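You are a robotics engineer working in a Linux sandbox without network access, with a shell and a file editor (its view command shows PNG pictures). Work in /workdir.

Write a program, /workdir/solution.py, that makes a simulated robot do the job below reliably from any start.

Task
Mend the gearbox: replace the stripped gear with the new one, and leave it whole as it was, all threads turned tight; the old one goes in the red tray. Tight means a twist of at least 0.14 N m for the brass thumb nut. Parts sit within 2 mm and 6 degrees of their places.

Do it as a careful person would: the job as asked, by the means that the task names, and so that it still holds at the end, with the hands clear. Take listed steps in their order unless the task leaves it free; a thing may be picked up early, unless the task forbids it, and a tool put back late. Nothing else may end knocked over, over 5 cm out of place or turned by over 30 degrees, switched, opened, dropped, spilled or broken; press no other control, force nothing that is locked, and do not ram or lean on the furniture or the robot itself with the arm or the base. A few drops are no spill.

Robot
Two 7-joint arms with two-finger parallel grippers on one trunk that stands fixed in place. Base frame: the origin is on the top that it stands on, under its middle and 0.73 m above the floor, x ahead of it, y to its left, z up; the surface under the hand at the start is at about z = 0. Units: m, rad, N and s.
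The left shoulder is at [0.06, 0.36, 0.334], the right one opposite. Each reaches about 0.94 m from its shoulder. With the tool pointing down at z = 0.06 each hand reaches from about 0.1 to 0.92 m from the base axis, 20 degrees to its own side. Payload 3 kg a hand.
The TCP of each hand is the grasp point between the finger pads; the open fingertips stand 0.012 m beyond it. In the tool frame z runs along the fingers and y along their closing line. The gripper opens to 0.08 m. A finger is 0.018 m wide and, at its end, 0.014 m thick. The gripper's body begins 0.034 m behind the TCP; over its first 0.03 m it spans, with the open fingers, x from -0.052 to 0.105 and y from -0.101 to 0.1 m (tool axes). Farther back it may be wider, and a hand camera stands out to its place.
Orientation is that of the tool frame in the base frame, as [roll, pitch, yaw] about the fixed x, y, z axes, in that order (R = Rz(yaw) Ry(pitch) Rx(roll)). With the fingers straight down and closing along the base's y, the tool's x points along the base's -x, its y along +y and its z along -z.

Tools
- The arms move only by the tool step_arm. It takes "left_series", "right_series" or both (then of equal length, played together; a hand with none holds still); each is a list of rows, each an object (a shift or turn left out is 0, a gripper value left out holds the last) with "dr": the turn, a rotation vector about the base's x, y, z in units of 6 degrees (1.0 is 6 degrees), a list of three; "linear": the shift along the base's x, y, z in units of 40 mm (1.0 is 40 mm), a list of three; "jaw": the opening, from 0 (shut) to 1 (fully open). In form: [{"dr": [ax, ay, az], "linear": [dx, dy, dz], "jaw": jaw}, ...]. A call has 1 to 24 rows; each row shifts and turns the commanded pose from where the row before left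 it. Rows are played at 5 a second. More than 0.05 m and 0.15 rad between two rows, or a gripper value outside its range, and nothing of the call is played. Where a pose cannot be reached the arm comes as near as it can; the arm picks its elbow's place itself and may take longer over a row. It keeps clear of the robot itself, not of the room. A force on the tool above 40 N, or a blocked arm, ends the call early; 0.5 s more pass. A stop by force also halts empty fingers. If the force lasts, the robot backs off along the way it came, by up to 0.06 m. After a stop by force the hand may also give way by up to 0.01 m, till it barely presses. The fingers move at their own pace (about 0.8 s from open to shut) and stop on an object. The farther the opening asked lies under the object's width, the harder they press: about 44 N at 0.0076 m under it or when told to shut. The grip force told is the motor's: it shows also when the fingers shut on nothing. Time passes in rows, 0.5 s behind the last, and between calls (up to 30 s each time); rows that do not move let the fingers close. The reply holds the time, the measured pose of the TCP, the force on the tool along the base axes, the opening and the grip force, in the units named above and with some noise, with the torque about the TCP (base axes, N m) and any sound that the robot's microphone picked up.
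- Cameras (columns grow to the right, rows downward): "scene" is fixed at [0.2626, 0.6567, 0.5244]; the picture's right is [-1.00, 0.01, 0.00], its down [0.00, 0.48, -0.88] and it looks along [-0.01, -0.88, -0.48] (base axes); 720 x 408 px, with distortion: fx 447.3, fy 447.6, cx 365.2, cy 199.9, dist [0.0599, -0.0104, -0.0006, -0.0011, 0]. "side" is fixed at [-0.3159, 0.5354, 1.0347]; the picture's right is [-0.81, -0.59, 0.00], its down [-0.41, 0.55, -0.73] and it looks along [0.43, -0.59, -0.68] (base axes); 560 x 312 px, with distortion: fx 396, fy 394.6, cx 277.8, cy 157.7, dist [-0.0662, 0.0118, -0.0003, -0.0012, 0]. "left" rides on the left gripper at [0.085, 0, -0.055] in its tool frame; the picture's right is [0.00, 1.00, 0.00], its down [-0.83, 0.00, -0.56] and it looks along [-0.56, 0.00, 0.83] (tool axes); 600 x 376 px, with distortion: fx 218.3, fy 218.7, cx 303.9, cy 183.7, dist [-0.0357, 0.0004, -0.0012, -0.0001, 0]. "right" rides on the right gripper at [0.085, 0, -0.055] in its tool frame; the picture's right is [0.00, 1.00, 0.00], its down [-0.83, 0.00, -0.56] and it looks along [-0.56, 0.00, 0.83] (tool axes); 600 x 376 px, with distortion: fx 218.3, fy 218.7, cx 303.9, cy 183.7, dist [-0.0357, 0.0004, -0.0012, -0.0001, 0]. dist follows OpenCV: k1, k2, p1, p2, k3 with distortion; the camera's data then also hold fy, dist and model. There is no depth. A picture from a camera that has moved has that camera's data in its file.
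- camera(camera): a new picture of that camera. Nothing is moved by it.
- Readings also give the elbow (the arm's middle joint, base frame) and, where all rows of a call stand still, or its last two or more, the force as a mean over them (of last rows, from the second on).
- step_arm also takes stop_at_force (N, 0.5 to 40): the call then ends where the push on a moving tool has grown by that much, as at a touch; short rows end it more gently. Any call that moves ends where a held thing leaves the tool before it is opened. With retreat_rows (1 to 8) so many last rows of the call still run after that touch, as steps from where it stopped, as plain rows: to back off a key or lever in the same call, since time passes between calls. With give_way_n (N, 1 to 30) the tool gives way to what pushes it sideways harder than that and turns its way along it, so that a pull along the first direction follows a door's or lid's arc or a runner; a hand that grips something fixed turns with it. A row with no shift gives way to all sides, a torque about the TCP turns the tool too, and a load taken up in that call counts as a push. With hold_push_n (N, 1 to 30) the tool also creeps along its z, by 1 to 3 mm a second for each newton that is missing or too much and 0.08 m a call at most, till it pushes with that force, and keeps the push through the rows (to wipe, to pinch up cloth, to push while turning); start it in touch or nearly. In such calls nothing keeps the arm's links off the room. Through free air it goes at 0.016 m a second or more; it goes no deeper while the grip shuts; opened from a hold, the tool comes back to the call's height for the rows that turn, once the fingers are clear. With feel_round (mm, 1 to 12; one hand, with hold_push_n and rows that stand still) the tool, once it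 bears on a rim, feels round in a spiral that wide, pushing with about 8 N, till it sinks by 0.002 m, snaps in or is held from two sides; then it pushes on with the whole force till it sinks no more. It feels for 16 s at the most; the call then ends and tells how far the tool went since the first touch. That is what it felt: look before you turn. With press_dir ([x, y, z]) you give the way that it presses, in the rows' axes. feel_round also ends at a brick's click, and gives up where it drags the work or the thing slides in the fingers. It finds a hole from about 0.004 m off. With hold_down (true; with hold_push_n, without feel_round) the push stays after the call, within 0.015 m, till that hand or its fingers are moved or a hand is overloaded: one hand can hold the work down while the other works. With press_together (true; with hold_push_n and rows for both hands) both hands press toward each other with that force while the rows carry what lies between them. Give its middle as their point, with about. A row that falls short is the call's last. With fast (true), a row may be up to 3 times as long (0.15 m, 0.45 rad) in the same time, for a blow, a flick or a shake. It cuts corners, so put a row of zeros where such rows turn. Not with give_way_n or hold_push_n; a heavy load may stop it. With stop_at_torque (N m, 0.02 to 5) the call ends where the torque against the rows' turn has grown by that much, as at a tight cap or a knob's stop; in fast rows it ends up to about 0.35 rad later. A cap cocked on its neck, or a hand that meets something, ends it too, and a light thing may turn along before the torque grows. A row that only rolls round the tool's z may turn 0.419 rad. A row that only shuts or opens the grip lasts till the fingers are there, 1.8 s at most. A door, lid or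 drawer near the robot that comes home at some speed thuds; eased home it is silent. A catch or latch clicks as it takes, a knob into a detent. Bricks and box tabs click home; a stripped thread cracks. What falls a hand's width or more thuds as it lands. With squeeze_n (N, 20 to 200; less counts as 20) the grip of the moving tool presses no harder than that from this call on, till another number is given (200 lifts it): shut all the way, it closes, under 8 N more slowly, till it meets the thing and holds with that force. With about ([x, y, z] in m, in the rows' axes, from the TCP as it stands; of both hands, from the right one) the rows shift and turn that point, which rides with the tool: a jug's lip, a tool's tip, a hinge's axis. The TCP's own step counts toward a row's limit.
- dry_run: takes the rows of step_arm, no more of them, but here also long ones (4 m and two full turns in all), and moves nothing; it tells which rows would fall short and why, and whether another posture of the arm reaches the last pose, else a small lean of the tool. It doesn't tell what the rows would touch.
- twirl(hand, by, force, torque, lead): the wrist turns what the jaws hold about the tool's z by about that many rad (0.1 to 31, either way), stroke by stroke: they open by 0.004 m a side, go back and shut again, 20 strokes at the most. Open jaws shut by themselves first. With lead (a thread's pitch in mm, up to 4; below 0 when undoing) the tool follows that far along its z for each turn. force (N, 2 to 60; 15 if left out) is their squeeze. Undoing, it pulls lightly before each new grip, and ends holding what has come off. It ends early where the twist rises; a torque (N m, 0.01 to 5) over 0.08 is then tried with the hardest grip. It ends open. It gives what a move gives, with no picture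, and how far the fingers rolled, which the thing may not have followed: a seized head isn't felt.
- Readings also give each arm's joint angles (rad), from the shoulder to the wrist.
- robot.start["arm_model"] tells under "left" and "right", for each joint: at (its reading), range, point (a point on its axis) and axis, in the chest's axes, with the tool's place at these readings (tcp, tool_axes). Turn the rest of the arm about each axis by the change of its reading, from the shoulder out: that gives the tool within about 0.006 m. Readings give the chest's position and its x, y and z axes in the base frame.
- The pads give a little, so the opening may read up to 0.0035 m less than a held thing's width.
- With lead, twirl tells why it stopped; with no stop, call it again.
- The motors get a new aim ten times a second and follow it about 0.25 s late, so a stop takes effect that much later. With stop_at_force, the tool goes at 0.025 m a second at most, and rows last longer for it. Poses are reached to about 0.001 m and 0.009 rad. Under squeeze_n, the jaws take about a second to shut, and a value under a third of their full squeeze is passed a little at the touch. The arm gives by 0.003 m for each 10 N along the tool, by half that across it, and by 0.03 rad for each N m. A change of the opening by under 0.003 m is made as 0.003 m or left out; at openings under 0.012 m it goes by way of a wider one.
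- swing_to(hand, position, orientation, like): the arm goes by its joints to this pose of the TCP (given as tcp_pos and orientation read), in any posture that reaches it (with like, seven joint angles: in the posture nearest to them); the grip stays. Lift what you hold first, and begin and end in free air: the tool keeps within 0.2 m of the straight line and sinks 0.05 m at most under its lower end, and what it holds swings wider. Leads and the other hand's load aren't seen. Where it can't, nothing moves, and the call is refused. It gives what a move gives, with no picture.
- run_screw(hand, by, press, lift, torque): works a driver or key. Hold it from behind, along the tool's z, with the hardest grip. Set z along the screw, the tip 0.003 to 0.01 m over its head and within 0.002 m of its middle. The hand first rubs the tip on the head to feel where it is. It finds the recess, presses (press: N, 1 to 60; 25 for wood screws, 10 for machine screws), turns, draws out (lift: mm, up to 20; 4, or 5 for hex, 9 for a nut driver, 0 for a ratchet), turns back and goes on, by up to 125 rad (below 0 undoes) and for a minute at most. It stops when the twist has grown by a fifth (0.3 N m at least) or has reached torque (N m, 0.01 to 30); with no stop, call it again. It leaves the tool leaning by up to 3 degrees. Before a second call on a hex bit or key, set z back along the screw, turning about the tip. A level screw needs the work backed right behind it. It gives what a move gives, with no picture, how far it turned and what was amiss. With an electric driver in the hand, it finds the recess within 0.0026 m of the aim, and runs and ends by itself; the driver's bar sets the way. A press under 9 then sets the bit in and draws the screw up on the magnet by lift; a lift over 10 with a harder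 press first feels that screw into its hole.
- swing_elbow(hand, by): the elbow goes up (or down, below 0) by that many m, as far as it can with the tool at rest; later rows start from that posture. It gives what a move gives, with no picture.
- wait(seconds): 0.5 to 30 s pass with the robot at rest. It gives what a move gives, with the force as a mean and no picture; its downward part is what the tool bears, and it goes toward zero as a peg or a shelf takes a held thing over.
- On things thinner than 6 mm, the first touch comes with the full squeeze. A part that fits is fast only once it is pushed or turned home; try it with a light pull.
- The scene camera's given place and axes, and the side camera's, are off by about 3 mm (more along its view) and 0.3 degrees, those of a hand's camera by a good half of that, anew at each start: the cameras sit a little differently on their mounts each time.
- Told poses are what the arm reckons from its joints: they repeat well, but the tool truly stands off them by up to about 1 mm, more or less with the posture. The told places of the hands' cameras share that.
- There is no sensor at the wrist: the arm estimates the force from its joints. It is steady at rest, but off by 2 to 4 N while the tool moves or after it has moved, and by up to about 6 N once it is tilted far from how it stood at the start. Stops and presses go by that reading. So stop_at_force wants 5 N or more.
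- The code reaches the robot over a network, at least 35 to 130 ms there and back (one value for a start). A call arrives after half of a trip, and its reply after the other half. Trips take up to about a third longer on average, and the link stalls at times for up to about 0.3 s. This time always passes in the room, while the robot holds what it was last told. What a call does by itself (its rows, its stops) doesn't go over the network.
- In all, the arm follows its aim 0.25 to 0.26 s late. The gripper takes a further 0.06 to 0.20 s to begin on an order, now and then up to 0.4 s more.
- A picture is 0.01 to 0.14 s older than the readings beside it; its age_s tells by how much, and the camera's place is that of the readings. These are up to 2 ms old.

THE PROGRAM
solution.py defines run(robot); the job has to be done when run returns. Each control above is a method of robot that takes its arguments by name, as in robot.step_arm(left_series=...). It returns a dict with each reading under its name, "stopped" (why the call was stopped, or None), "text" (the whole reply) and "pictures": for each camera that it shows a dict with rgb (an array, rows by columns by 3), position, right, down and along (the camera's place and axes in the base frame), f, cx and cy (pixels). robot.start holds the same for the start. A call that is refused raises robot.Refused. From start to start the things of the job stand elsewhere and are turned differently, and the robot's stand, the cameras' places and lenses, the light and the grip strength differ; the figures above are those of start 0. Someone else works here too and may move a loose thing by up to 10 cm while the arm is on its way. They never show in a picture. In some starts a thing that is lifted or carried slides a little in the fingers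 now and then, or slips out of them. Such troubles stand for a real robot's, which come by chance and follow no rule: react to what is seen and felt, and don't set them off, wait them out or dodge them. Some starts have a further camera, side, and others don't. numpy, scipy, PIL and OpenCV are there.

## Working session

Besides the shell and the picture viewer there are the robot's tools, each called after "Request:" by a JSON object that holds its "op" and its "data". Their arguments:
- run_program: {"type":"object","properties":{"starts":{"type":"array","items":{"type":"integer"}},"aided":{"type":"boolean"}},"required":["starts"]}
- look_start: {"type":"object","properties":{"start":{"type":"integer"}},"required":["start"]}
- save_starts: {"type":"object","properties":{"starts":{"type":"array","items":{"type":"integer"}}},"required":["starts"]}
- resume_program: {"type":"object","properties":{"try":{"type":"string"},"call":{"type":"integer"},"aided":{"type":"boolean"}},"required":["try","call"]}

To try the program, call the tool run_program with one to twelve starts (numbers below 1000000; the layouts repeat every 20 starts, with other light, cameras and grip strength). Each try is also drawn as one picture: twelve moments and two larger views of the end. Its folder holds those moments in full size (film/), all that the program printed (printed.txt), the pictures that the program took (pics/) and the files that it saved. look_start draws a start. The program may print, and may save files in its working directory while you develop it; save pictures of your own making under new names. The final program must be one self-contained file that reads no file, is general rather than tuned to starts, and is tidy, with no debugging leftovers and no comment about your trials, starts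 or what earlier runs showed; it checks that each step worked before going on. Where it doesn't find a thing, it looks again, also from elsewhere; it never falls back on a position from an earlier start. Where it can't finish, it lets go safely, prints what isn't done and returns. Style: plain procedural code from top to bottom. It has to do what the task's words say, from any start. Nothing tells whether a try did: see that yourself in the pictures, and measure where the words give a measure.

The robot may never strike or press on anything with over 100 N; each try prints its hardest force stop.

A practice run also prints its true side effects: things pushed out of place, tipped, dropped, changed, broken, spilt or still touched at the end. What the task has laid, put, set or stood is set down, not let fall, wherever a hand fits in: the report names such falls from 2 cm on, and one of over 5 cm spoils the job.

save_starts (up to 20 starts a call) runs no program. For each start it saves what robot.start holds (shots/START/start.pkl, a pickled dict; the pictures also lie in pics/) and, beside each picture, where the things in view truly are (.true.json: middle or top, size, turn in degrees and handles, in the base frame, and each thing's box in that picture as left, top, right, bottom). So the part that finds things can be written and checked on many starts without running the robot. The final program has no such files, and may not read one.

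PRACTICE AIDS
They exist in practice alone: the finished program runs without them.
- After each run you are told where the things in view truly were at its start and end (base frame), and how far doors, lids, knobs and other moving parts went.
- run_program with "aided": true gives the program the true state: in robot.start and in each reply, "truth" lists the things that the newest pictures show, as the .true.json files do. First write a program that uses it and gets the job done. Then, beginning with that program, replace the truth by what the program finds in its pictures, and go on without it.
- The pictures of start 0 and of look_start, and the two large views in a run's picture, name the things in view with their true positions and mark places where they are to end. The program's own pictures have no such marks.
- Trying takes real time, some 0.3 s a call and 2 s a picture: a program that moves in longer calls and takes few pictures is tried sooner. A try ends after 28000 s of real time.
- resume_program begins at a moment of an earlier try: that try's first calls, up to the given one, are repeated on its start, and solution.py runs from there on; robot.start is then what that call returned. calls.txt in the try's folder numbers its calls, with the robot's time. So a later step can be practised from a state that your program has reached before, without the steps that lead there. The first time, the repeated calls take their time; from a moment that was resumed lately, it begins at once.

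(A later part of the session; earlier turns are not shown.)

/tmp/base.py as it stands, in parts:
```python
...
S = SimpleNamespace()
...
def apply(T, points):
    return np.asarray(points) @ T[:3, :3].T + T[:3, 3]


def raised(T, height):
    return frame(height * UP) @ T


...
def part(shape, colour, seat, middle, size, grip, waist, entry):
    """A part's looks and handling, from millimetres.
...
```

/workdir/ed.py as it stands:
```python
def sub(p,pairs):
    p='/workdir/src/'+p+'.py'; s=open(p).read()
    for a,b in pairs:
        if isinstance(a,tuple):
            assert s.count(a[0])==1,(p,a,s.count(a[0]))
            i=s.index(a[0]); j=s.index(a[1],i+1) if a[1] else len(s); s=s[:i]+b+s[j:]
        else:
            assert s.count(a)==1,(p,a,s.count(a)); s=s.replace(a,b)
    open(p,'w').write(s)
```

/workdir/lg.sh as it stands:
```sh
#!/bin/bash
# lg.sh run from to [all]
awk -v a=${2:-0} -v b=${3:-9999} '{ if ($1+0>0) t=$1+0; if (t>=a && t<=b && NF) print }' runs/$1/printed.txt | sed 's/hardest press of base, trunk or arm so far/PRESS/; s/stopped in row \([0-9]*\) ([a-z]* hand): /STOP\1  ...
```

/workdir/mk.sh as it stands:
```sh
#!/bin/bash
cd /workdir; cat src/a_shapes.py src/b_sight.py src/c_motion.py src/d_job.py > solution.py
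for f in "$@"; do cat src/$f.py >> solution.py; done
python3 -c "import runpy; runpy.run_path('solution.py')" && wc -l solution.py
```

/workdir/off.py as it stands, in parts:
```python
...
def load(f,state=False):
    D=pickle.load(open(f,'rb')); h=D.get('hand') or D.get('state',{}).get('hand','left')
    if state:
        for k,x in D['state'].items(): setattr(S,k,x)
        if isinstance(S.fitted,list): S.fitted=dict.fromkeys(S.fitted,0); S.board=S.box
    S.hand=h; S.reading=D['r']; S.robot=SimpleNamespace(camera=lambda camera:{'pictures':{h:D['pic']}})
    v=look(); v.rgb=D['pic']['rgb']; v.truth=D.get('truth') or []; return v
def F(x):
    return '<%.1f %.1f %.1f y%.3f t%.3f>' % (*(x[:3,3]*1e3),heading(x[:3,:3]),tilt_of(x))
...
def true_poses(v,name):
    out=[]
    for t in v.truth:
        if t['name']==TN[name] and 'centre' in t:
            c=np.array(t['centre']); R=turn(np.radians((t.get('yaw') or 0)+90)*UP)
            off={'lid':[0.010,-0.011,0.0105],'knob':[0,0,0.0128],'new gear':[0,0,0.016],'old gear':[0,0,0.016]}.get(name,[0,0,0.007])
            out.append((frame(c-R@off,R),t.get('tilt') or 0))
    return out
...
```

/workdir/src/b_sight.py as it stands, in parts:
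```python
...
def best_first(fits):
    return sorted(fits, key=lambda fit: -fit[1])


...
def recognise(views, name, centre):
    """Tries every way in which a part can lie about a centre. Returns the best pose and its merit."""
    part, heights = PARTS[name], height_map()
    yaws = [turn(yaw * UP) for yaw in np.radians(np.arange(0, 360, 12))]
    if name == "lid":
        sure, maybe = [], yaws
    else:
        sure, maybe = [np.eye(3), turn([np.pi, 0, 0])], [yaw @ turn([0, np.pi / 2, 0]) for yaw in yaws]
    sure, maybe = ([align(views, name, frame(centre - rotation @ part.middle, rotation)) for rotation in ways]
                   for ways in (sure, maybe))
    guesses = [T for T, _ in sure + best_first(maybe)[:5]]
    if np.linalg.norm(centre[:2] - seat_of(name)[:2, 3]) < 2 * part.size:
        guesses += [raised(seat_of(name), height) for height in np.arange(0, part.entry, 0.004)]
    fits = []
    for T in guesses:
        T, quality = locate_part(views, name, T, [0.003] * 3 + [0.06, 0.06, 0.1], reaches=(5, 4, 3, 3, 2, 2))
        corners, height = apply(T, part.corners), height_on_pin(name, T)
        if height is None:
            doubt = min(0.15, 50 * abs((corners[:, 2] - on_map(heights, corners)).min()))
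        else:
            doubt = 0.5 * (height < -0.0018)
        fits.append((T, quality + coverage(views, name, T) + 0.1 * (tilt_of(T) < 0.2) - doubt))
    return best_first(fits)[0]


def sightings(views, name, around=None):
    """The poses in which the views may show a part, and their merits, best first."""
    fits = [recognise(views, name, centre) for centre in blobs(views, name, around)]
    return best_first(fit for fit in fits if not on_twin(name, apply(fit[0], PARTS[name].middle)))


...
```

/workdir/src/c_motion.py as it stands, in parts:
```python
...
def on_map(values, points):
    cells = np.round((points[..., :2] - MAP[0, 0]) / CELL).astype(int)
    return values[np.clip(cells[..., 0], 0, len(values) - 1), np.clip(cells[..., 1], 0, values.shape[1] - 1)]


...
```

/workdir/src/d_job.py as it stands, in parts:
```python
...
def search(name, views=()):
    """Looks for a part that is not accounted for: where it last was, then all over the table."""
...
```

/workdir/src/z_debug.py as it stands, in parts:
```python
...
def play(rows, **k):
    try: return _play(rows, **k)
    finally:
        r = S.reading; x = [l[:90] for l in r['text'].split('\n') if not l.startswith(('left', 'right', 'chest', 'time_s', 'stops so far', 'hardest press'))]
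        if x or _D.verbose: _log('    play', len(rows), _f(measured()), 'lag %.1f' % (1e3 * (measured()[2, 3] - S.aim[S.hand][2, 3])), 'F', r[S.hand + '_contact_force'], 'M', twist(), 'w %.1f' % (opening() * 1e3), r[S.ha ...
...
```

```bash
cd /workdir && python3 - <<'EOF'
exec(open('/workdir/ed.py').read())
sub('b_sight',[
('''    guesses = [T for T, _ in sure + best_first(maybe)[:5]]
''','''    guesses = [T for T, _ in sure + best_first(maybe)[:5]]
    for T in guesses[:2]:
        corners = apply(T, part.corners)
        guesses.append(raised(T, -(corners[:, 2] - on_map(heights, corners)).min()))
''')])
EOF
cat > /tmp/rg.py <<'EOF'
import re,sys
exec(open('/workdir/off.py').read())
for d in sorted(sum((glob.glob('/workdir/runs/%s_*'%r) for r in sys.argv[1:]),[])):
    for l in open(d+'/printed.txt'):
        m=re.search(r' blobs \(#(\d+) #(\d+)\) ([a-z ]+) \[(.*?)\]',l)
        if not m: continue
        S.whites={'left':[],'right':[]}
        vs=[load(d+'/v%03d.pkl'%int(m.group(k)),True) for k in (1,2)]
        name=m.group(3); at=np.array(eval(m.group(4)))*1e-3
        t=time.time(); r=sightings(vs,name,at); t=time.time()-t
        tp=true_poses(vs[1],name)+true_poses(vs[0],name)
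        if r and tp:
            T,q=r[0]; e=min(((T[:3,3]-P[:3,3])*1e3 for P,_ in tp),key=np.linalg.norm)
            print(d[-11:],m.group(1),name,F(T),'%.2f'%q,e,'next %.2f'%(r[1][1] if len(r)>1 else 0),'%.1fs'%t,flush=True)
        else: print(d[-11:],m.group(1),name,[(F(T),round(q,2)) for T,q in r[:1]],len(tp))
EOF
python3 /tmp/rg.py 019 022
```

```text
/019_start0 7 new gear <239.3 -314.2 9.8 y-0.012 t0.016> 1.65 [0.26 0.83 0.81] next 0.74 3.0s
/019_start1 7 new gear <152.0 -224.2 -0.0 y0.007 t0.026> 1.48 [-0.04 -0.18 -0.03] next 0.72 4.1s
/019_start1 49 second nut <214.9 -91.2 71.9 y0.004 t0.014> 1.50 [-0.15  0.85 -0.14] next 0.93 5.3s
/019_start1 55 second nut <212.5 -89.9 71.6 y-0.012 t0.010> 1.56 [-0.48  0.13 -0.43] next 0.77 6.6s
/019_start1 61 second nut <211.5 -89.3 71.3 y-0.020 t0.002> 1.51 [-0.54  0.67 -0.69] next 0.65 4.9s
/019_start1 67 second nut <209.0 -88.1 71.7 y-0.043 t0.013> 1.57 [-0.04 -0.1  -0.32] next 0.73 4.7s
/019_start1 73 second nut <207.7 -87.7 71.4 y-0.053 t0.025> 1.47 [-0.26  0.32 -0.62] next 0.62 5.0s
019_start13 7 new gear <233.5 -176.3 8.8 y-0.005 t0.034> 1.66 [ 0.46  1.75 -0.23] next 0.87 2.9s
019_start13 44 first nut <308.1 -39.9 69.4 y-0.013 t0.003> 1.65 [0.11 1.1  0.35] next 0.31 1.7s
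019_start13 55 second nut <212.9 -90.0 71.4 y-0.008 t0.005> 1.57 [-0.09  1.02 -0.63] next 0.59 3.9s
019_start13 61 second nut <210.8 -89.1 70.9 y-0.017 t0.007> 1.53 [-0.24  0.89 -1.05] next 0.79 4.8s
019_start13 67 second nut <209.4 -88.8 71.7 y0.004 t0.011> 1.62 [-0.55  1.22 -0.32] next 0.81 5.0s
019_start13 73 second nut <207.7 -88.0 71.6 y-0.035 t0.010> 1.65 [-0.3   1.02 -0.35] next 0.83 5.1s
019_start13 79 second nut <206.1 -86.7 71.4 y-0.051 t0.014> 1.56 [ 0.1   1.27 -0.58] next 0.91 3.8s
/019_start6 7 new gear <296.6 -208.0 9.1 y0.022 t0.020> 1.67 [-1.39  0.04  0.07] next 0.91 3.6s
/019_start6 48 second nut <215.7 -71.1 18.3 y2.807 t1.573> 1.40 [ 6.72 -3.09  6.28] next 1.39 2.8s
/022_start1 7 new gear <151.8 -224.1 0.1 y0.019 t0.019> 1.46 [-0.19 -0.1   0.08] next 0.68 3.9s
022_start13 7 new gear <233.4 -176.3 8.6 y-0.003 t0.038> 1.65 [ 0.38  1.74 -0.39] next 0.91 4.3s
022_start13 31 new gear <232.2 -177.0 8.7 y-0.017 t0.020> 1.67 [-0.81  1.   -0.29] next 0.77 5.5s
/022_start2 7 new gear <224.7 -210.8 9.8 y-0.012 t0.011> 1.72 [-0.28 -0.84  0.75] next 0.80 5.5s
/022_start6 7 new gear <308.7 -119.4 9.0 y0.001 t0.038> 1.49 [-1.27  0.56 -0.02] next 0.90 2.1s
/022_start6 45 first nut <305.8 57.5 68.9 y0.006 t0.009> 1.61 [-1.22 -0.47 -0.13] next 0.57 2.1s
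```

```bash
cd /workdir && ./mk.sh z_debug && cp -r src bak/src_025
```

```text
1580 solution.py
```

Request:
{"op": "run_program", "data": {"starts": [3,4,5,7,8,9,11,18], "aided": true}}

```text
start 3: the program ran to its end; ended at 982 s after 691 calls; force stops 0; side effects: none; picture: runs/025_start3/film.png
truly, at the start (base frame, m): gear middle [0.261, -0.196, 0.025], turned 121.0 degrees; gearbox lid middle [0.263, -0.064, 0.076], turned -90.0 degrees; brass thumb nut middle [0.309, -0.041, 0.076], turned -90.0 degrees; brass thumb nut middle [0.217, -0.093, 0.076], turned -90.0 degrees; swing knob middle [0.253, -0.053, 0.104], turned -90.0 degrees; scrap top [0.263, 0.202, 0.013], turned -90.0 degrees; gearbox leaflet middle [0.518, -0.013, 0.133], turned -88.0 degrees; blue shorts middle [0.502, 0.333, 0.033], its own corners (two of the hem, then the upper outer ends) [[0.554, 0.324, 0.001], [0.549, 0.441, 0.001], [0.441, 0.455, 0.003], [0.414, 0.306, 0.003]], the middle of its top edge [0.486, 0.411, 0.001], 18% lying open; motor on its stand middle [0.26, 0.001, 0.061], turned -90.0 degrees; yellow t-shirt middle [0.479, -0.453, 0.035], its own corners (two of the hem, then the upper outer ends) [[0.56, -0.458, 0.002], [0.484, -0.476, 0.001], [0.463, -0.355, 0.001], [0.54, -0.526, 0.003]], the middle of its top edge [0.387, -0.4, 0.002], 17% lying open; red tray middle [0.263, 0.202, 0.02], turned -90.0 degrees; repair board middle [0.263, -0.058, 0.005], turned -90.0 degrees
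truly, at the end (base frame, m): gear middle [0.251, -0.053, 0.067], turned 177.0 degrees; gearbox lid middle [0.261, -0.064, 0.076], turned -91.0 degrees; brass thumb nut middle [0.307, -0.041, 0.076], turned -133.0 degrees; brass thumb nut middle [0.214, -0.092, 0.076], turned -157.0 degrees; swing knob middle [0.245, -0.158, 0.018], turned 8.0 degrees; stripped gear middle [0.264, 0.199, 0.029], turned 40.0 degrees; scrap top [0.262, 0.202, 0.013], turned -90.0 degrees
000v> -> True 
 973.9 .. look 93 <247.1 -170.7 125.0 y-1.220 t0.002v> w 80.0 
 973.9 .. blobs (#92 #93) knob [247.0, -170.7, 16.8] -> ([244.0, -156.0, 16.0]) 
 973.9 ..   recognise knob [244.0, -156.0, 16.0] -> (<246.9 -170.8 17.0 y1.750 t1.503> 1.455)
 973.9 . inspect -> True cpu 1.2
 973.9  pick knob left
Setback: there is no way to reach the place.
Not done: press the knob on.
 976.3  ===== <lambda>
 976.3  ===== w
 976.3  rest
 979.7 . swing True [1.492, 0.188, -0.267, 2.142, 0.066, 0.815, -0.035] -> [0.688, -0.463, 0.024, 2.546, 0.016, 1.056, 0.702]
 981.7 . swing True [0.688, -0.463, 0.024, 2.546, 0.016, 1.056, 0.702] -> [-0.073, -0.335, 0.056, 1.838, 0.021, 1.637, -0.019]

start 4: the program ran to its end; ended at 783 s after 497 calls; force stops 0; side effects: none; picture: runs/025_start4/film.png
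truly, at the start (base frame, m): gear middle [0.198, -0.236, 0.025], turned 136.0 degrees; gearbox lid middle [0.263, -0.064, 0.076], turned -90.0 degrees; brass thumb nut middle [0.309, -0.041, 0.076], turned -90.0 degrees; brass thumb nut middle [0.217, -0.093, 0.076], turned -90.0 degrees; swing knob middle [0.253, -0.053, 0.104], turned -90.0 degrees; scrap top [0.263, 0.202, 0.013], turned -90.0 degrees; gearbox leaflet middle [0.509, -0.065, 0.133], turned -93.0 degrees; yellow t-shirt middle [0.479, -0.453, 0.035], its own corners (two of the hem, then the upper outer ends) [[0.56, -0.458, 0.002], [0.484, -0.476, 0.001], [0.463, -0.355, 0.001], [0.54, -0.526, 0.003]], the middle of its top edge [0.387, -0.4, 0.002], 17% lying open; motor on its stand middle [0.26, 0.001, 0.061], turned -90.0 degrees; blue shorts middle [0.502, 0.333, 0.033], its own corners (two of the hem, then the upper outer ends) [[0.554, 0.324, 0.001], [0.549, 0.441, 0.001], [0.441, 0.455, 0.003], [0.414, 0.306, 0.003]], the middle of its top edge [0.486, 0.411, 0.001], 18% lying open
truly, at the end (base frame, m): gear middle [0.253, -0.052, 0.067], turned -164.0 degrees; gearbox lid middle [0.263, -0.063, 0.076], turned -91.0 degrees; brass thumb nut middle [0.309, -0.04, 0.076], turned 141.0 degrees; brass thumb nut middle [0.217, -0.092, 0.076], turned 159.0 degrees; swing knob middle [0.252, -0.188, 0.018], turned 73.0 degrees; stripped gear middle [0.261, 0.202, 0.029], turned 36.0 degrees; scrap top [0.263, 0.203, 0.013], turned -90.0 degrees
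t -> True cpu 1.3
 773.7  pick knob left
 777.3 .     play 1 <264.0 -190.8 85.5 y-2.003 t0.001v> lag 0.0 F [-0.3, -0.3, -0.1] M 0.14 w 37.0 0.1 head pan, tilt: [0.236, 1.031]
Setback: there is no way to reach the place.
Not done: press the knob on.
 777.3  ===== <lambda>
 777.3  ===== w
 777.3  rest
 778.5 .     play 3 <263.7 -190.4 219.6 y-2.003 t0.001v> lag -0.4 F [0.3, -0.7, -0.3] M -0.01 w 37.0 0.0 head pan, tilt: [0.236, 1.031]
 781.3 . swing True [1.141, 0.248, 0.077, 2.051, -0.024, 0.843, -0.768] -> [0.695, -0.461, 0.019, 2.545, 0.009, 1.054, 0.71]
 783.4 . swing True [0.695, -0.461, 0.019, 2.545, 0.009, 1.054, 0.71] -> [-0.066, -0.337, 0.052, 1.841, 0.019, 1.634, -0.017]

start 5: the program ran to its end; ended at 838 s after 550 calls; force stops 0; side effects: none; picture: runs/025_start5/film.png
truly, at the start (base frame, m): gear middle [0.247, -0.29, 0.025], turned -7.0 degrees; gearbox lid middle [0.263, -0.064, 0.076], turned -90.0 degrees; brass thumb nut middle [0.309, -0.041, 0.076], turned -90.0 degrees; brass thumb nut middle [0.217, -0.093, 0.076], turned -90.0 degrees; swing knob middle [0.253, -0.053, 0.104], turned -90.0 degrees; scrap top [0.263, 0.202, 0.013], turned -90.0 degrees; blue shorts middle [0.502, 0.333, 0.033], its own corners (two of the hem, then the upper outer ends) [[0.554, 0.324, 0.001], [0.549, 0.441, 0.001], [0.441, 0.456, 0.003], [0.414, 0.306, 0.003]], the middle of its top edge [0.485, 0.411, 0.001], 18% lying open; gearbox leaflet middle [0.479, -0.12, 0.133], turned -89.0 degrees; motor on its stand middle [0.26, 0.001, 0.061], turned -90.0 degrees; red tray middle [0.263, 0.202, 0.02], turned -90.0 degrees; yellow t-shirt middle [0.479, -0.453, 0.035], its own corners (two of the hem, then the upper outer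 ends) [[0.56, -0.457, 0.002], [0.484, -0.476, 0.001], [0.463, -0.355, 0.001], [0.54, -0.526, 0.003]], the middle of its top edge [0.388, -0.4, 0.002], 17% lying open; repair board middle [0.263, -0.058, 0.005], turned -90.0 degrees
truly, at the end (base frame, m): gear middle [0.251, -0.054, 0.067], turned 53.0 degrees; gearbox lid middle [0.261, -0.066, 0.076], turned -90.0 degrees; brass thumb nut middle [0.307, -0.043, 0.076], turned -94.0 degrees; brass thumb nut middle [0.215, -0.094, 0.076], turned -173.0 degrees; swing knob middle [0.251, -0.055, 0.104], turned -83.0 degrees; stripped gear middle [0.263, 0.198, 0.029], turned 39.0 degrees; scrap top [0.262, 0.201, 0.013], turned -90.0 degrees
v> w 37.7  lid[261, -66, 76] y-90.0 t0 knob[251, -55, 104] y-83.0 t0
 833.0  check_seated knob #61
 833.0 .   fit <250.5 -54.7 91.1 y-0.006 t0.000> -> (<250.5 -54.9 90.5 y-0.006 t0.046> 0.9231) 
The gearbox is mended, and the old gear is in the red tray.
 833.0  ===== <lambda>
 833.0  ===== w
 833.0  rest
 834.2 .     play 2 <250.1 -53.0 220.0 y-1.056 t0.006v> lag 0.0 F [-0.6, 0.3, 2.8] M -0.01 w 37.7 0.0 head pan, tilt: [-0.204, 1.185]
 836.2 . swing True [1.241, -0.106, -0.101, 2.513, -0.023, 0.737, 0.101] -> [0.7, -0.459, 0.01, 2.545, 0.007, 1.056, 0.707]
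 838.4 . swing True [0.7, -0.459, 0.01, 2.545, 0.007, 1.056, 0.707] -> [-0.065, -0.335, 0.051, 1.84, 0.017, 1.637, -0.017]

start 7: the program ran to its end; ended at 698 s after 489 calls; force stops 0; side effects: none; picture: runs/025_start7/film.png
truly, at the start (base frame, m): gear middle [0.323, -0.2, 0.025], turned 137.0 degrees; gearbox lid middle [0.263, -0.064, 0.076], turned -90.0 degrees; brass thumb nut middle [0.309, -0.041, 0.076], turned -90.0 degrees; brass thumb nut middle [0.217, -0.093, 0.076], turned -90.0 degrees; swing knob middle [0.253, -0.053, 0.104], turned -90.0 degrees; scrap top [0.263, 0.202, 0.013], turned -90.0 degrees; gearbox leaflet middle [0.484, -0.09, 0.133], turned -89.0 degrees; blue shorts middle [0.502, 0.333, 0.033], its own corners (two of the hem, then the upper outer ends) [[0.554, 0.324, 0.001], [0.549, 0.441, 0.001], [0.441, 0.456, 0.003], [0.414, 0.306, 0.003]], the middle of its top edge [0.485, 0.411, 0.001], 18% lying open; yellow t-shirt middle [0.479, -0.453, 0.035], its own corners (two of the hem, then the upper outer ends) [[0.56, -0.457, 0.002], [0.484, -0.476, 0.001], [0.463, -0.355, 0.001], [0.54, -0.526, 0.003]], the middle of its top edge [0.388, -0.4, 0.002], 17% lying open; red tray middle [0.263, 0.202, 0.02], turned -90.0 degrees; motor on its stand middle [0.26, 0.001, 0.061], turned -90.0 degrees
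truly, at the end (base frame, m): gear middle [0.25, -0.053, 0.067], turned 99.0 degrees; gearbox lid middle [0.259, -0.065, 0.076], turned -91.0 degrees; brass thumb nut middle [0.306, -0.042, 0.076], turned -93.0 degrees; brass thumb nut middle [0.213, -0.093, 0.076], turned 155.0 degrees; swing knob middle [0.25, -0.054, 0.104], turned -91.0 degrees; stripped gear middle [0.263, 0.196, 0.029], turned 35.0 degrees; scrap top [0.262, 0.202, 0.013], turned -90.0 degrees
09.4 y-0.967 t0.006v> lag 7.1 F [-0.1, 6.5, 19.4] M 0.01 w 19.5 37.1 heard: snap
 693.5  look 55 <249.4 -53.8 143.8 y-0.967 t0.007v> w 38.6  lid[259, -65, 76] y-91.0 t0 knob[250, -54, 104] y-91.0 t0
 693.5  check_seated knob #55
 693.5 .   fit <249.2 -53.8 91.1 y-0.013 t0.000> -> (<249.0 -54.0 90.9 y-0.013 t0.039> 0.8049) 
The gearbox is mended, and the old gear is in the red tray.
 693.5  ===== <lambda>
 693.5  ===== w
 693.5  rest
 696.0 . swing True [0.993, -0.108, 0.148, 2.517, 0.031, 0.726, 0.148] -> [0.688, -0.461, 0.023, 2.545, 0.016, 1.056, 0.707]
 698.0 . swing True [0.688, -0.461, 0.023, 2.545, 0.016, 1.056, 0.707] -> [-0.073, -0.335, 0.056, 1.84, 0.021, 1.637, -0.017]

start 8: the program ran to its end; ended at 748 s after 516 calls; force stops 0; side effects: none; picture: runs/025_start8/film.png
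truly, at the start (base frame, m): gear middle [0.311, -0.269, 0.025], turned -21.0 degrees; gearbox lid middle [0.263, -0.064, 0.076], turned -90.0 degrees; brass thumb nut middle [0.309, -0.041, 0.076], turned -90.0 degrees; brass thumb nut middle [0.217, -0.093, 0.076], turned -90.0 degrees; swing knob middle [0.253, -0.053, 0.104], turned -90.0 degrees; scrap top [0.263, 0.202, 0.013], turned -90.0 degrees; yellow t-shirt middle [0.479, -0.453, 0.035], its own corners (two of the hem, then the upper outer ends) [[0.56, -0.458, 0.002], [0.484, -0.476, 0.001], [0.463, -0.355, 0.001], [0.54, -0.526, 0.003]], the middle of its top edge [0.387, -0.4, 0.002], 17% lying open; gearbox leaflet middle [0.502, -0.026, 0.133], turned -93.0 degrees; blue shorts middle [0.502, 0.333, 0.033], its own corners (two of the hem, then the upper outer ends) [[0.554, 0.324, 0.001], [0.549, 0.441, 0.001], [0.441, 0.455, 0.003], [0.414, 0.306, 0.003]], the middle of its top edge [0.486, 0.411, 0.001], 18% lying open
truly, at the end (base frame, m): gear middle [0.253, -0.052, 0.067], turned -51.0 degrees; gearbox lid middle [0.263, -0.064, 0.076], turned -90.0 degrees; brass thumb nut middle [0.309, -0.04, 0.076], turned 169.0 degrees; brass thumb nut middle [0.217, -0.092, 0.076], turned 30.0 degrees; swing knob middle [0.253, -0.052, 0.104], turned -90.0 degrees; stripped gear middle [0.262, 0.198, 0.029], turned 35.0 degrees; scrap top [0.263, 0.203, 0.013], turned -90.0 degrees
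109.0 y-0.979 t0.007v> lag 8.6 F [-4.5, 9.5, 23.9] M 0.05 w 19.4 33.7 heard: snap
 743.3  look 59 <252.2 -51.5 144.3 y-0.979 t0.007v> w 38.4  lid[263, -64, 76] y-90.0 t0 knob[253, -52, 104] y-90.0 t0
 743.3  check_seated knob #59
 743.3 .   fit <252.6 -51.4 91.3 y-0.000 t0.000> -> (<252.5 -51.7 90.9 y-0.001 t0.054> 0.9697) 
The gearbox is mended, and the old gear is in the red tray.
 743.3  ===== <lambda>
 743.3  ===== w
 743.3  rest
 745.9 . swing True [0.691, -0.124, 0.447, 2.52, 0.079, 0.724, 0.098] -> [0.686, -0.461, 0.024, 2.545, 0.016, 1.058, 0.702]
 748.0 . swing True [0.686, -0.461, 0.024, 2.545, 0.016, 1.058, 0.702] -> [-0.07, -0.333, 0.054, 1.836, 0.017, 1.639, -0.019]

start 9: the program ran to its end; ended at 806 s after 548 calls; force stops 0; side effects: none; picture: runs/025_start9/film.png
truly, at the start (base frame, m): gear middle [0.227, -0.273, 0.025], turned 123.0 degrees; gearbox lid middle [0.263, -0.064, 0.076], turned -90.0 degrees; brass thumb nut middle [0.309, -0.041, 0.076], turned -90.0 degrees; brass thumb nut middle [0.217, -0.093, 0.076], turned -90.0 degrees; swing knob middle [0.253, -0.053, 0.104], turned -90.0 degrees; scrap top [0.263, 0.202, 0.013], turned -90.0 degrees; gearbox leaflet middle [0.503, -0.048, 0.133], turned -96.0 degrees; blue shorts middle [0.502, 0.333, 0.033], its own corners (two of the hem, then the upper outer ends) [[0.554, 0.324, 0.001], [0.549, 0.441, 0.001], [0.441, 0.456, 0.003], [0.414, 0.306, 0.003]], the middle of its top edge [0.485, 0.411, 0.001], 18% lying open; yellow t-shirt middle [0.479, -0.453, 0.035], its own corners (two of the hem, then the upper outer ends) [[0.56, -0.457, 0.002], [0.484, -0.476, 0.001], [0.463, -0.355, 0.001], [0.54, -0.526, 0.003]], the middle of its top edge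 [0.388, -0.4, 0.002], 17% lying open; motor on its stand middle [0.26, 0.001, 0.061], turned -90.0 degrees
truly, at the end (base frame, m): gear middle [0.255, -0.055, 0.067], turned -174.0 degrees; gearbox lid middle [0.265, -0.066, 0.076], turned -90.0 degrees; brass thumb nut middle [0.311, -0.042, 0.076], turned 175.0 degrees; brass thumb nut middle [0.219, -0.095, 0.076], turned 160.0 degrees; swing knob middle [0.255, -0.055, 0.104], turned -91.0 degrees; stripped gear middle [0.267, 0.197, 0.029], turned 38.0 degrees; scrap top [0.264, 0.201, 0.013], turned -90.0 degrees
 108.9 y-1.123 t0.009v> lag 7.0 F [-2.8, 9.5, 19.0] M 0.11 w 19.4 40.3 heard: snap
 801.2  look 67 <254.7 -52.9 143.9 y-1.123 t0.010v> w 38.3  lid[265, -66, 76] y-90.0 t0 knob[255, -55, 104] y-91.0 t0
 801.2  check_seated knob #67
 801.2 .   fit <255.7 -55.4 91.0 y0.008 t0.000> -> (<255.7 -55.5 90.2 y0.008 t0.042> 0.9372) 
The gearbox is mended, and the old gear is in the red tray.
 801.2  ===== <lambda>
 801.2  ===== w
 801.2  rest
 803.9 . swing True [0.97, -0.106, 0.162, 2.517, 0.024, 0.719, -0.009] -> [0.689, -0.457, 0.023, 2.543, 0.014, 1.059, 0.703]
 806.1 . swing True [0.689, -0.457, 0.023, 2.543, 0.014, 1.059, 0.703] -> [-0.07, -0.332, 0.054, 1.834, 0.017, 1.642, -0.019]

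start 11: the program ran to its end; ended at 747 s after 497 calls; force stops 0; side effects: none; picture: runs/025_start11/film.png
truly, at the start (base frame, m): gear middle [0.324, -0.302, 0.025], turned -53.0 degrees; gearbox lid middle [0.263, -0.064, 0.076], turned -90.0 degrees; brass thumb nut middle [0.309, -0.041, 0.076], turned -90.0 degrees; brass thumb nut middle [0.217, -0.093, 0.076], turned -90.0 degrees; swing knob middle [0.253, -0.053, 0.104], turned -90.0 degrees; scrap top [0.263, 0.202, 0.013], turned -90.0 degrees; yellow t-shirt middle [0.479, -0.453, 0.035], its own corners (two of the hem, then the upper outer ends) [[0.56, -0.458, 0.002], [0.484, -0.476, 0.001], [0.463, -0.355, 0.001], [0.54, -0.526, 0.003]], the middle of its top edge [0.387, -0.4, 0.002], 17% lying open; gearbox leaflet middle [0.488, -0.069, 0.133], turned -90.0 degrees; blue shorts middle [0.502, 0.333, 0.033], its own corners (two of the hem, then the upper outer ends) [[0.554, 0.324, 0.001], [0.549, 0.441, 0.001], [0.441, 0.455, 0.003], [0.414, 0.306, 0.003]], the middle of its top edge [0.486, 0.411, 0.001], 18% lying open
truly, at the end (base frame, m): gear middle [0.253, -0.052, 0.067], turned -94.0 degrees; gearbox lid middle [0.263, -0.063, 0.076], turned -91.0 degrees; brass thumb nut middle [0.309, -0.04, 0.076], turned -98.0 degrees; brass thumb nut middle [0.217, -0.091, 0.076], turned 155.0 degrees; swing knob middle [0.253, -0.051, 0.104], turned -90.0 degrees; stripped gear middle [0.264, 0.199, 0.029], turned 31.0 degrees; scrap top [0.263, 0.203, 0.013], turned -90.0 degrees
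> w 38.2  lid[263, -63, 76] y-91.0 t0 knob[253, -51, 104] y-90.0 t0
 741.9  check_seated knob #55
 741.9 .   fit <253.2 -50.3 90.7 y-0.005 t0.000> -> (<253.0 -50.7 90.4 y-0.005 t0.057> 0.9692) 
The gearbox is mended, and the old gear is in the red tray.
 741.9  ===== <lambda>
 741.9  ===== w
 741.9  rest
 742.9 .     play 2 <253.2 -50.3 220.0 y-1.028 t0.006v> lag 0.0 F [-1.0, 0.0, 0.5] M 0.04 w 38.2 0.1 head pan, tilt: [-0.045, 1.15]
 744.5 . swing True [0.752, -0.12, 0.382, 2.524, 0.07, 0.726, 0.052] -> [0.689, -0.461, 0.023, 2.545, 0.014, 1.056, 0.703]
 746.7 . swing True [0.689, -0.461, 0.023, 2.545, 0.014, 1.056, 0.703] -> [-0.065, -0.333, 0.051, 1.838, 0.017, 1.637, -0.017]

start 18: the program ran to its end; ended at 761 s after 491 calls; force stops 0; side effects: none; picture: runs/025_start18/film.png
truly, at the start (base frame, m): gear middle [0.335, -0.161, 0.025], turned 75.0 degrees; gearbox lid middle [0.263, -0.064, 0.076], turned -90.0 degrees; brass thumb nut middle [0.309, -0.041, 0.076], turned -90.0 degrees; brass thumb nut middle [0.217, -0.093, 0.076], turned -90.0 degrees; swing knob middle [0.253, -0.053, 0.104], turned -90.0 degrees; scrap top [0.263, 0.202, 0.013], turned -90.0 degrees; blue shorts middle [0.502, 0.333, 0.033], its own corners (two of the hem, then the upper outer ends) [[0.554, 0.324, 0.001], [0.549, 0.441, 0.001], [0.441, 0.455, 0.003], [0.414, 0.306, 0.003]], the middle of its top edge [0.486, 0.411, 0.001], 18% lying open; gearbox leaflet middle [0.496, -0.082, 0.133], turned -85.0 degrees; yellow t-shirt middle [0.479, -0.453, 0.035], its own corners (two of the hem, then the upper outer ends) [[0.56, -0.458, 0.002], [0.484, -0.476, 0.001], [0.463, -0.355, 0.001], [0.54, -0.526, 0.003]], the middle of its top edge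 [0.387, -0.4, 0.002], 17% lying open; red tray middle [0.263, 0.202, 0.02], turned -90.0 degrees; motor on its stand middle [0.26, 0.001, 0.061], turned -90.0 degrees
truly, at the end (base frame, m): gear middle [0.255, -0.055, 0.067], turned 4.0 degrees; gearbox lid middle [0.264, -0.066, 0.076], turned -90.0 degrees; brass thumb nut middle [0.31, -0.043, 0.076], turned 170.0 degrees; brass thumb nut middle [0.219, -0.095, 0.076], turned 155.0 degrees; swing knob middle [0.254, -0.055, 0.104], turned -91.0 degrees; stripped gear middle [0.267, 0.194, 0.029], turned 38.0 degrees; scrap top [0.264, 0.201, 0.013], turned -90.0 degrees
 108.3 y-1.151 t0.007v> lag 7.9 F [-4.7, 9.4, 21.9] M 0.08 w 19.9 40.5 heard: snap
 755.8  look 55 <254.4 -54.7 142.9 y-1.151 t0.007v> w 37.8  lid[264, -66, 76] y-90.0 t0 knob[254, -55, 104] y-91.0 t0
 755.8  check_seated knob #55
 755.8 .   fit <255.0 -55.9 90.1 y0.001 t0.000> -> (<254.9 -56.1 89.9 y0.001 t0.044> 0.9231) 
The gearbox is mended, and the old gear is in the red tray.
 755.8  ===== <lambda>
 755.8  ===== w
 755.8  rest
 758.8 . swing True [0.953, -0.103, 0.182, 2.51, 0.026, 0.726, -0.037] -> [0.686, -0.459, 0.026, 2.545, 0.014, 1.054, 0.702]
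 760.9 . swing True [0.686, -0.459, 0.026, 2.545, 0.014, 1.054, 0.702] -> [-0.068, -0.335, 0.052, 1.84, 0.019, 1.635, -0.017]
```

```bash
cd /workdir; sed -i 's/head pan/head pan/' sm.py; sed -i "s/'stops so far', 'hardest press'/'stops so far', 'hardest press', 'head pan'/" src/z_debug.py; python3 sm.py 025 | cut -c1-900
```

```text
025_start11  | 44 off knob: "pop"  | 358 on new gear: -0.1  | 412 on lid: 2.0 1.7 0.1  | 458 on first nut: 0.1 T  | 569 on second nut: 0.2 T  | 696 on knob: 1.6 "snap"  |
025_start18  | 4 get_bearings new gear: search  | 51 off knob: "pop"  | 368 on new gear: -0.1  | 425 on lid: -0.6  | 469 on first nut: 2.2 feel -0.5 T  | 589 on second nut: 2.2 feel -0.6 T  | 714 on knob: 1.8 "snap"  |
025_start3  | 4 get_bearings new gear: search  | 50 off knob: "pop"  | 361 on new gear: -0.3  | 416 on lid: 0.2  | 454 on first nut: -0.2 T  | 582 on second nut: 0.0 T  | 707 on knob: (712 knob gone) [712 the knob is not where it was seen.] search (741 askew) "thud stopped in row " [747 the knob slipped out of the fingers.] search (775 askew) (783 askew) (804 askew) (814 askew) (822 knob gone) search [834 there is no way to reach the place.] search [843 there is no way to reach the place.] search (872 askew) (880 askew) (899 askew) (906 askew) (926 askew) (937 askew) (945 knob gone) search [963 there is no way to reach the place.] search [973 there is no way to reach the place.] [973 Not done: press the knob on.]  |
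025_start4  | 45 off knob: "pop"  | 347 on new gear: -0.0  | 403 on lid: 1.4 1.5 1.4 1.4 -0.1  | 453 on first nut: 0.2 T  | 568 on second nut: 0.1 T  | 688 on knob: (700 knob gone) [700 the knob is not where it was seen.] search [714 there is no way to reach the place.] search [730 there is no way to reach the place.] search [746 there is no way to reach the place.] search [761 there is no way to reach the place.] search [777 there is no way to reach the place.] [777 Not done: press the knob on.]  |
025_start5  | 3 get_bearings new gear: search  | 47 off knob: "pop"  | 363 on new gear: noswing -0.2  | 422 on lid: 16.7 feel 1.4 1.3 -0.2  | 466 on first nut: 0.1 T  | 586 on second nut: (593 second nut gone) [593 the second nut is not where it was seen.] search noswing 2.4 feel -0.2 T  | 739 on knob: 11.5 feel 2.8 2.4 [798 the knob does not snap on.] "snap" "pop" 1.7 "snap"  |
025_start7  | 3 get_bearings new gear: search  | 48 off knob: "pop"  | 346 on new gear: -0.4  | 400 on lid: 0.0  | 436 on first nut: -0.3 T  | 546 on second nut: -0.3 T  | 656 on knob: 0.8 "snap"  |
025_start8  | 43 off knob: "pop"  | 349 on new gear: -0.2  | 403 on lid: 1.4 1.3 1.4 1.4 -0.4  | 454 on first nut: -0.4 T  | 565 on second nut: (577 second nut gone) [577 the second nut is not between the jaws.] search noswing noswing 0.1 T  | 707 on knob: 1.2 "snap"  |
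025_start9  | 45 off knob: "pop"  | 354 on new gear: noswing -0.2  | 407 on lid: -0.0  | 445 on first nut: 3.0 feel -0.6 T  | 569 on second nut: (591 askew) (598 askew) [607 the second nut slid in the fingers.] (624 askew) (632 askew) [641 the second nut slid in the fingers.] -0.4 T  | 753 on knob: 9.5 feel 1.2 "snap"  |
```

```bash
cd /workdir && sed -i 's/ head pan[^]]*\]//' runs/025_*/printed.txt; W=210 ./lg.sh 025_start4 55 85; W=210 ./lg.sh 025_start4 688 716; grep -o "^ *[0-9.]* .*look [0-9]* \|knob\[[^]]*\] y[^ ]* t[0-9]*" runs/025_start4/printed.txt | grep -B1 knob | grep -v '^--' | paste - - | sed 's/\.\+ look/look/' | tr -s ' ' | tail -14
```

```text
 62.2 . play 1 <253.2 -52.0 115.1 y-1.047 t0.006v> lag 0.0 F [0.5, -1.3, 0.4] M -0.04 w 19.2 43.2 heard: pop
 63.6 set_down
 63.6 . choose_spot -> <188.4 -172.5 27.1 y1.464 t0.002v> 
 74.7 . look 10 <188.7 -173.5 97.3 y1.460 t0.005v> w 19.2 held knob <188.8 -173.4 79.3 y2.506 t0.004> knob[189, -173, 91] y53.0 t0
 74.7 .. fit <188.8 -173.4 79.3 y2.506 t0.004> -> (<188.6 -173.8 79.3 y2.506 t0.036> 0.7995) 
 74.7 . held_squarely #10 -> True 
 74.7 .. fit <198.1 -234.9 9.1 y-0.002 t0.000> -> (<198.5 -235.2 9.2 y-0.006 t0.000> 0.594) 
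 74.7 . still_there new gear #10 -> True 
 74.7 . stand <188.4 -172.5 27.1 y1.464 t0.002v>
 80.0 .. play 12 <188.9 -172.8 27.3 y1.460 t0.005v> lag 0.0 F [-0.1, -0.8, -0.5] M -0.1 w 19.2 42.7 STOP9 force
 83.1 .. look 11 <188.7 -172.6 61.9 y1.461 t0.004v> w 38.2 gear[198, -236, 25] y136.0 t0 knob[188, -173, 22] y53.0 t0
 83.1 ... fit <188.9 -172.7 9.1 y2.510 t0.000> -> (<188.4 -172.5 9.1 y2.509 t0.000> 0.6757) 
 83.1 .. still_there knob #11 -> True 
 83.1 ===== lay_aside first nut
 83.1 take_off first nut left
 688.3 look 50 <218.0 -90.9 119.3 y-0.109 t0.000v> w 38.4 gear[253, -52, 67] y-164.0 t0 lid[263, -63, 76] y-91.0 t0 nut[217, -92, 76] y159.0 t0
 688.3 check_seated second nut #50
 688.3 . fit <217.8 -91.2 68.8 y-0.004 t0.000> -> (<218.0 -90.9 67.9 y-0.004 t0.011> 0.7324) 
 688.3 ===== put_on knob
 688.3 pick knob left
 688.3 . choose_grasp knob -> <188.4 -172.5 27.1 y1.464 t0.000v> 
 700.2 . look 51 <187.4 -173.1 87.2 y1.460 t0.000v> w 38.4 
 700.2 .. fit <188.4 -172.5 9.1 y2.509 t0.000> -> (<188.4 -171.9 9.1 y2.509 t0.000> 0.0367) 
 700.2 . still_there knob #51 -> False 
Setback: the knob is not where it was seen.
 700.2 search knob
 700.2 . inspect knob [188.4, -172.5, 9.1]
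 706.5 .. look 52 <187.3 -172.5 84.8 y1.762 t0.003v> w 79.9 
 711.1 .. look 53 <188.6 -173.1 124.7 y-1.323 t0.002v> w 79.9 
 711.1 .. blobs (#52 #53) knob [188.4, -172.5, 9.1] -> ([252.0, -188.0, 16.0]) 
 711.1 .. recognise knob [252.0, -188.0, 16.0] -> (<264.1 -190.0 17.1 y2.972 t1.479> 1.555)
 711.1 . inspect -> True 
 711.1 pick knob left
Setback: there is no way to reach the place.
 714.9 search knob
 714.9 . inspect knob [264.1, -190.0, 17.1]
 54.2 look 9 	knob[253, -53, 104] y-90.0 t0
 74.7 look 10 	knob[189, -173, 91] y53.0 t0
 83.1 look 11 	knob[188, -173, 22] y53.0 t0
 369.2 look 30 	knob[251, -189, 18] y72.0 t81
 417.4 look 35 	knob[251, -189, 18] y72.0 t81
 419.8 look 36 	knob[252, -189, 18] y73.0 t81
 721.8 look 54 	knob[252, -188, 18] y73.0 t81
 727.2 look 55 	knob[252, -188, 18] y73.0 t81
 737.2 look 56 	knob[252, -188, 18] y73.0 t81
 742.6 look 57 	knob[252, -188, 18] y73.0 t81
 753.0 look 58 	knob[252, -188, 18] y73.0 t81
 758.4 look 59 	knob[252, -188, 18] y73.0 t81
 768.1 look 60 	knob[252, -188, 18] y73.0 t81
 773.7 look 61 	knob[252, -188, 18] y73.0 t81
```

```bash
cd /workdir && cat > /tmp/tr.py <<'EOF'
import sys,pickle,glob
d=sys.argv[1]; nm=sys.argv[2]; last=None
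for f in sorted(glob.glob('/workdir/runs/%s/v*.pkl'%d)):
    D=pickle.load(open(f,'rb')); h=D['state']['hand']
    t=[([round(c*1e3) for c in x['centre']],x.get('yaw'),x.get('tilt')) for x in D['truth'] if x['name']==nm and 'centre' in x]
    if t!=last or len(sys.argv)>3: print(f[-7:-4],D['r']['time_s'],h[0],[round(c*1e3) for c in D['r'][h+'_tcp_pos']],D['state']['held'],t)
    last=t
EOF
python3 /tmp/tr.py 025_start4 'swing knob' | head -24; python3 /tmp/tr.py 025_start3 'swing knob' | head -60; grep "choose_spot\|choose_grasp" runs/025_start4/printed.txt | head -12
```

```text
001 5.0 l [360, -40, 300] None [([253, -53, 104], -90.0, 0)]
010 74.7 l [189, -174, 97] knob [([189, -173, 91], 53.0, 0)]
011 83.1 l [189, -173, 62] None [([188, -173, 22], 53.0, 0)]
016 264.0 l [338, -277, 97] second nut [([188, -172, 22], 53.0, 0)]
030 369.2 l [199, -234, 40] None [([251, -189, 18], 72.0, 81)]
036 419.8 l [294, -202, 49] lid [([252, -189, 18], 73.0, 81)]
044 568.7 l [310, -39, 120] None [([251, -188, 18], 73.0, 81)]
050 688.3 l [218, -91, 119] None [([252, -188, 18], 73.0, 81)]
001 6.3 l [360, -40, 300] None [([253, -53, 104], -90.0, 0)]
010 74.7 l [336, -189, 98] knob [([337, -188, 92], -35.0, 0)]
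011 82.8 l [336, -189, 63] None [([337, -189, 22], -35.0, 0)]
016 277.1 l [290, -367, 95] second nut [([337, -188, 22], -35.0, 0)]
044 582.6 l [308, -41, 120] None [([337, -189, 22], -35.0, 0)]
050 707.0 l [215, -92, 120] None [([336, -189, 22], -35.0, 0)]
051 712.2 l [336, -189, 86] None [([266, -162, 18], 53.0, 83)]
052 718.8 l [336, -190, 85] None [([261, -157, 18], 54.0, 81)]
056 741.4 l [268, -162, 46] knob [([260, -157, 38], 52.0, 82)]
057 757.4 l [256, -170, 86] None [([268, -133, 18], -3.0, 81)]
061 775.7 l [267, -129, 48] knob [([268, -133, 39], -4.0, 82)]
062 783.6 l [245, -176, 102] knob [([246, -176, 91], -3.0, 64)]
063 791.7 l [245, -175, 66] None [([246, -173, 18], 4.0, 81)]
066 804.8 l [245, -168, 50] knob [([246, -173, 39], 3.0, 82)]
067 814.4 l [243, -166, 103] knob [([243, -165, 91], 10.0, 50)]
068 822.4 l [244, -166, 70] None [([241, -159, 18], 21.0, 81)]
077 872.2 l [238, -155, 45] knob [([241, -159, 37], 22.0, 82)]
078 880.0 l [244, -174, 100] knob [([245, -176, 91], 0.0, 68)]
079 888.1 l [244, -173, 64] None [([246, -174, 18], 7.0, 82)]
082 899.6 l [244, -170, 48] knob [([246, -174, 39], 7.0, 82)]
083 906.5 l [245, -177, 100] knob [([246, -177, 90], 2.0, 67)]
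084 914.5 l [245, -177, 66] None [([245, -175, 18], 8.0, 81)]
087 926.9 l [244, -172, 51] knob [([246, -175, 38], 7.0, 82)]
088 937.4 l [246, -168, 104] knob [([246, -164, 91], -4.0, 50)]
089 945.5 l [246, -168, 71] None [([245, -158, 18], 8.0, 81)]
  63.6 . choose_spot -> <188.4 -172.5 27.1 y1.464 t0.002v> 
 154.8 . choose_spot -> <293.9 -321.9 26.4 y-2.326 t0.002v> 
 258.1 . choose_spot -> <337.9 -277.1 26.3 y-0.144 t0.002v> 
 283.4 . choose_spot -> <293.2 -202.1 29.0 y-0.463 t0.002v> 
 356.7 . choose_grasp new gear -> <199.0 -234.6 40.3 y-2.127 t0.000v> 
 406.2 . choose_grasp lid -> <294.4 -201.9 29.2 y-0.507 t0.000v> 
 453.8 . choose_grasp first nut -> <295.3 -320.4 25.5 y-0.154 t0.000v> 
 568.7 . choose_grasp second nut -> <338.4 -277.8 25.5 y-0.075 t0.000v> 
 688.3 . choose_grasp knob -> <188.4 -172.5 27.1 y1.464 t0.000v> 
```

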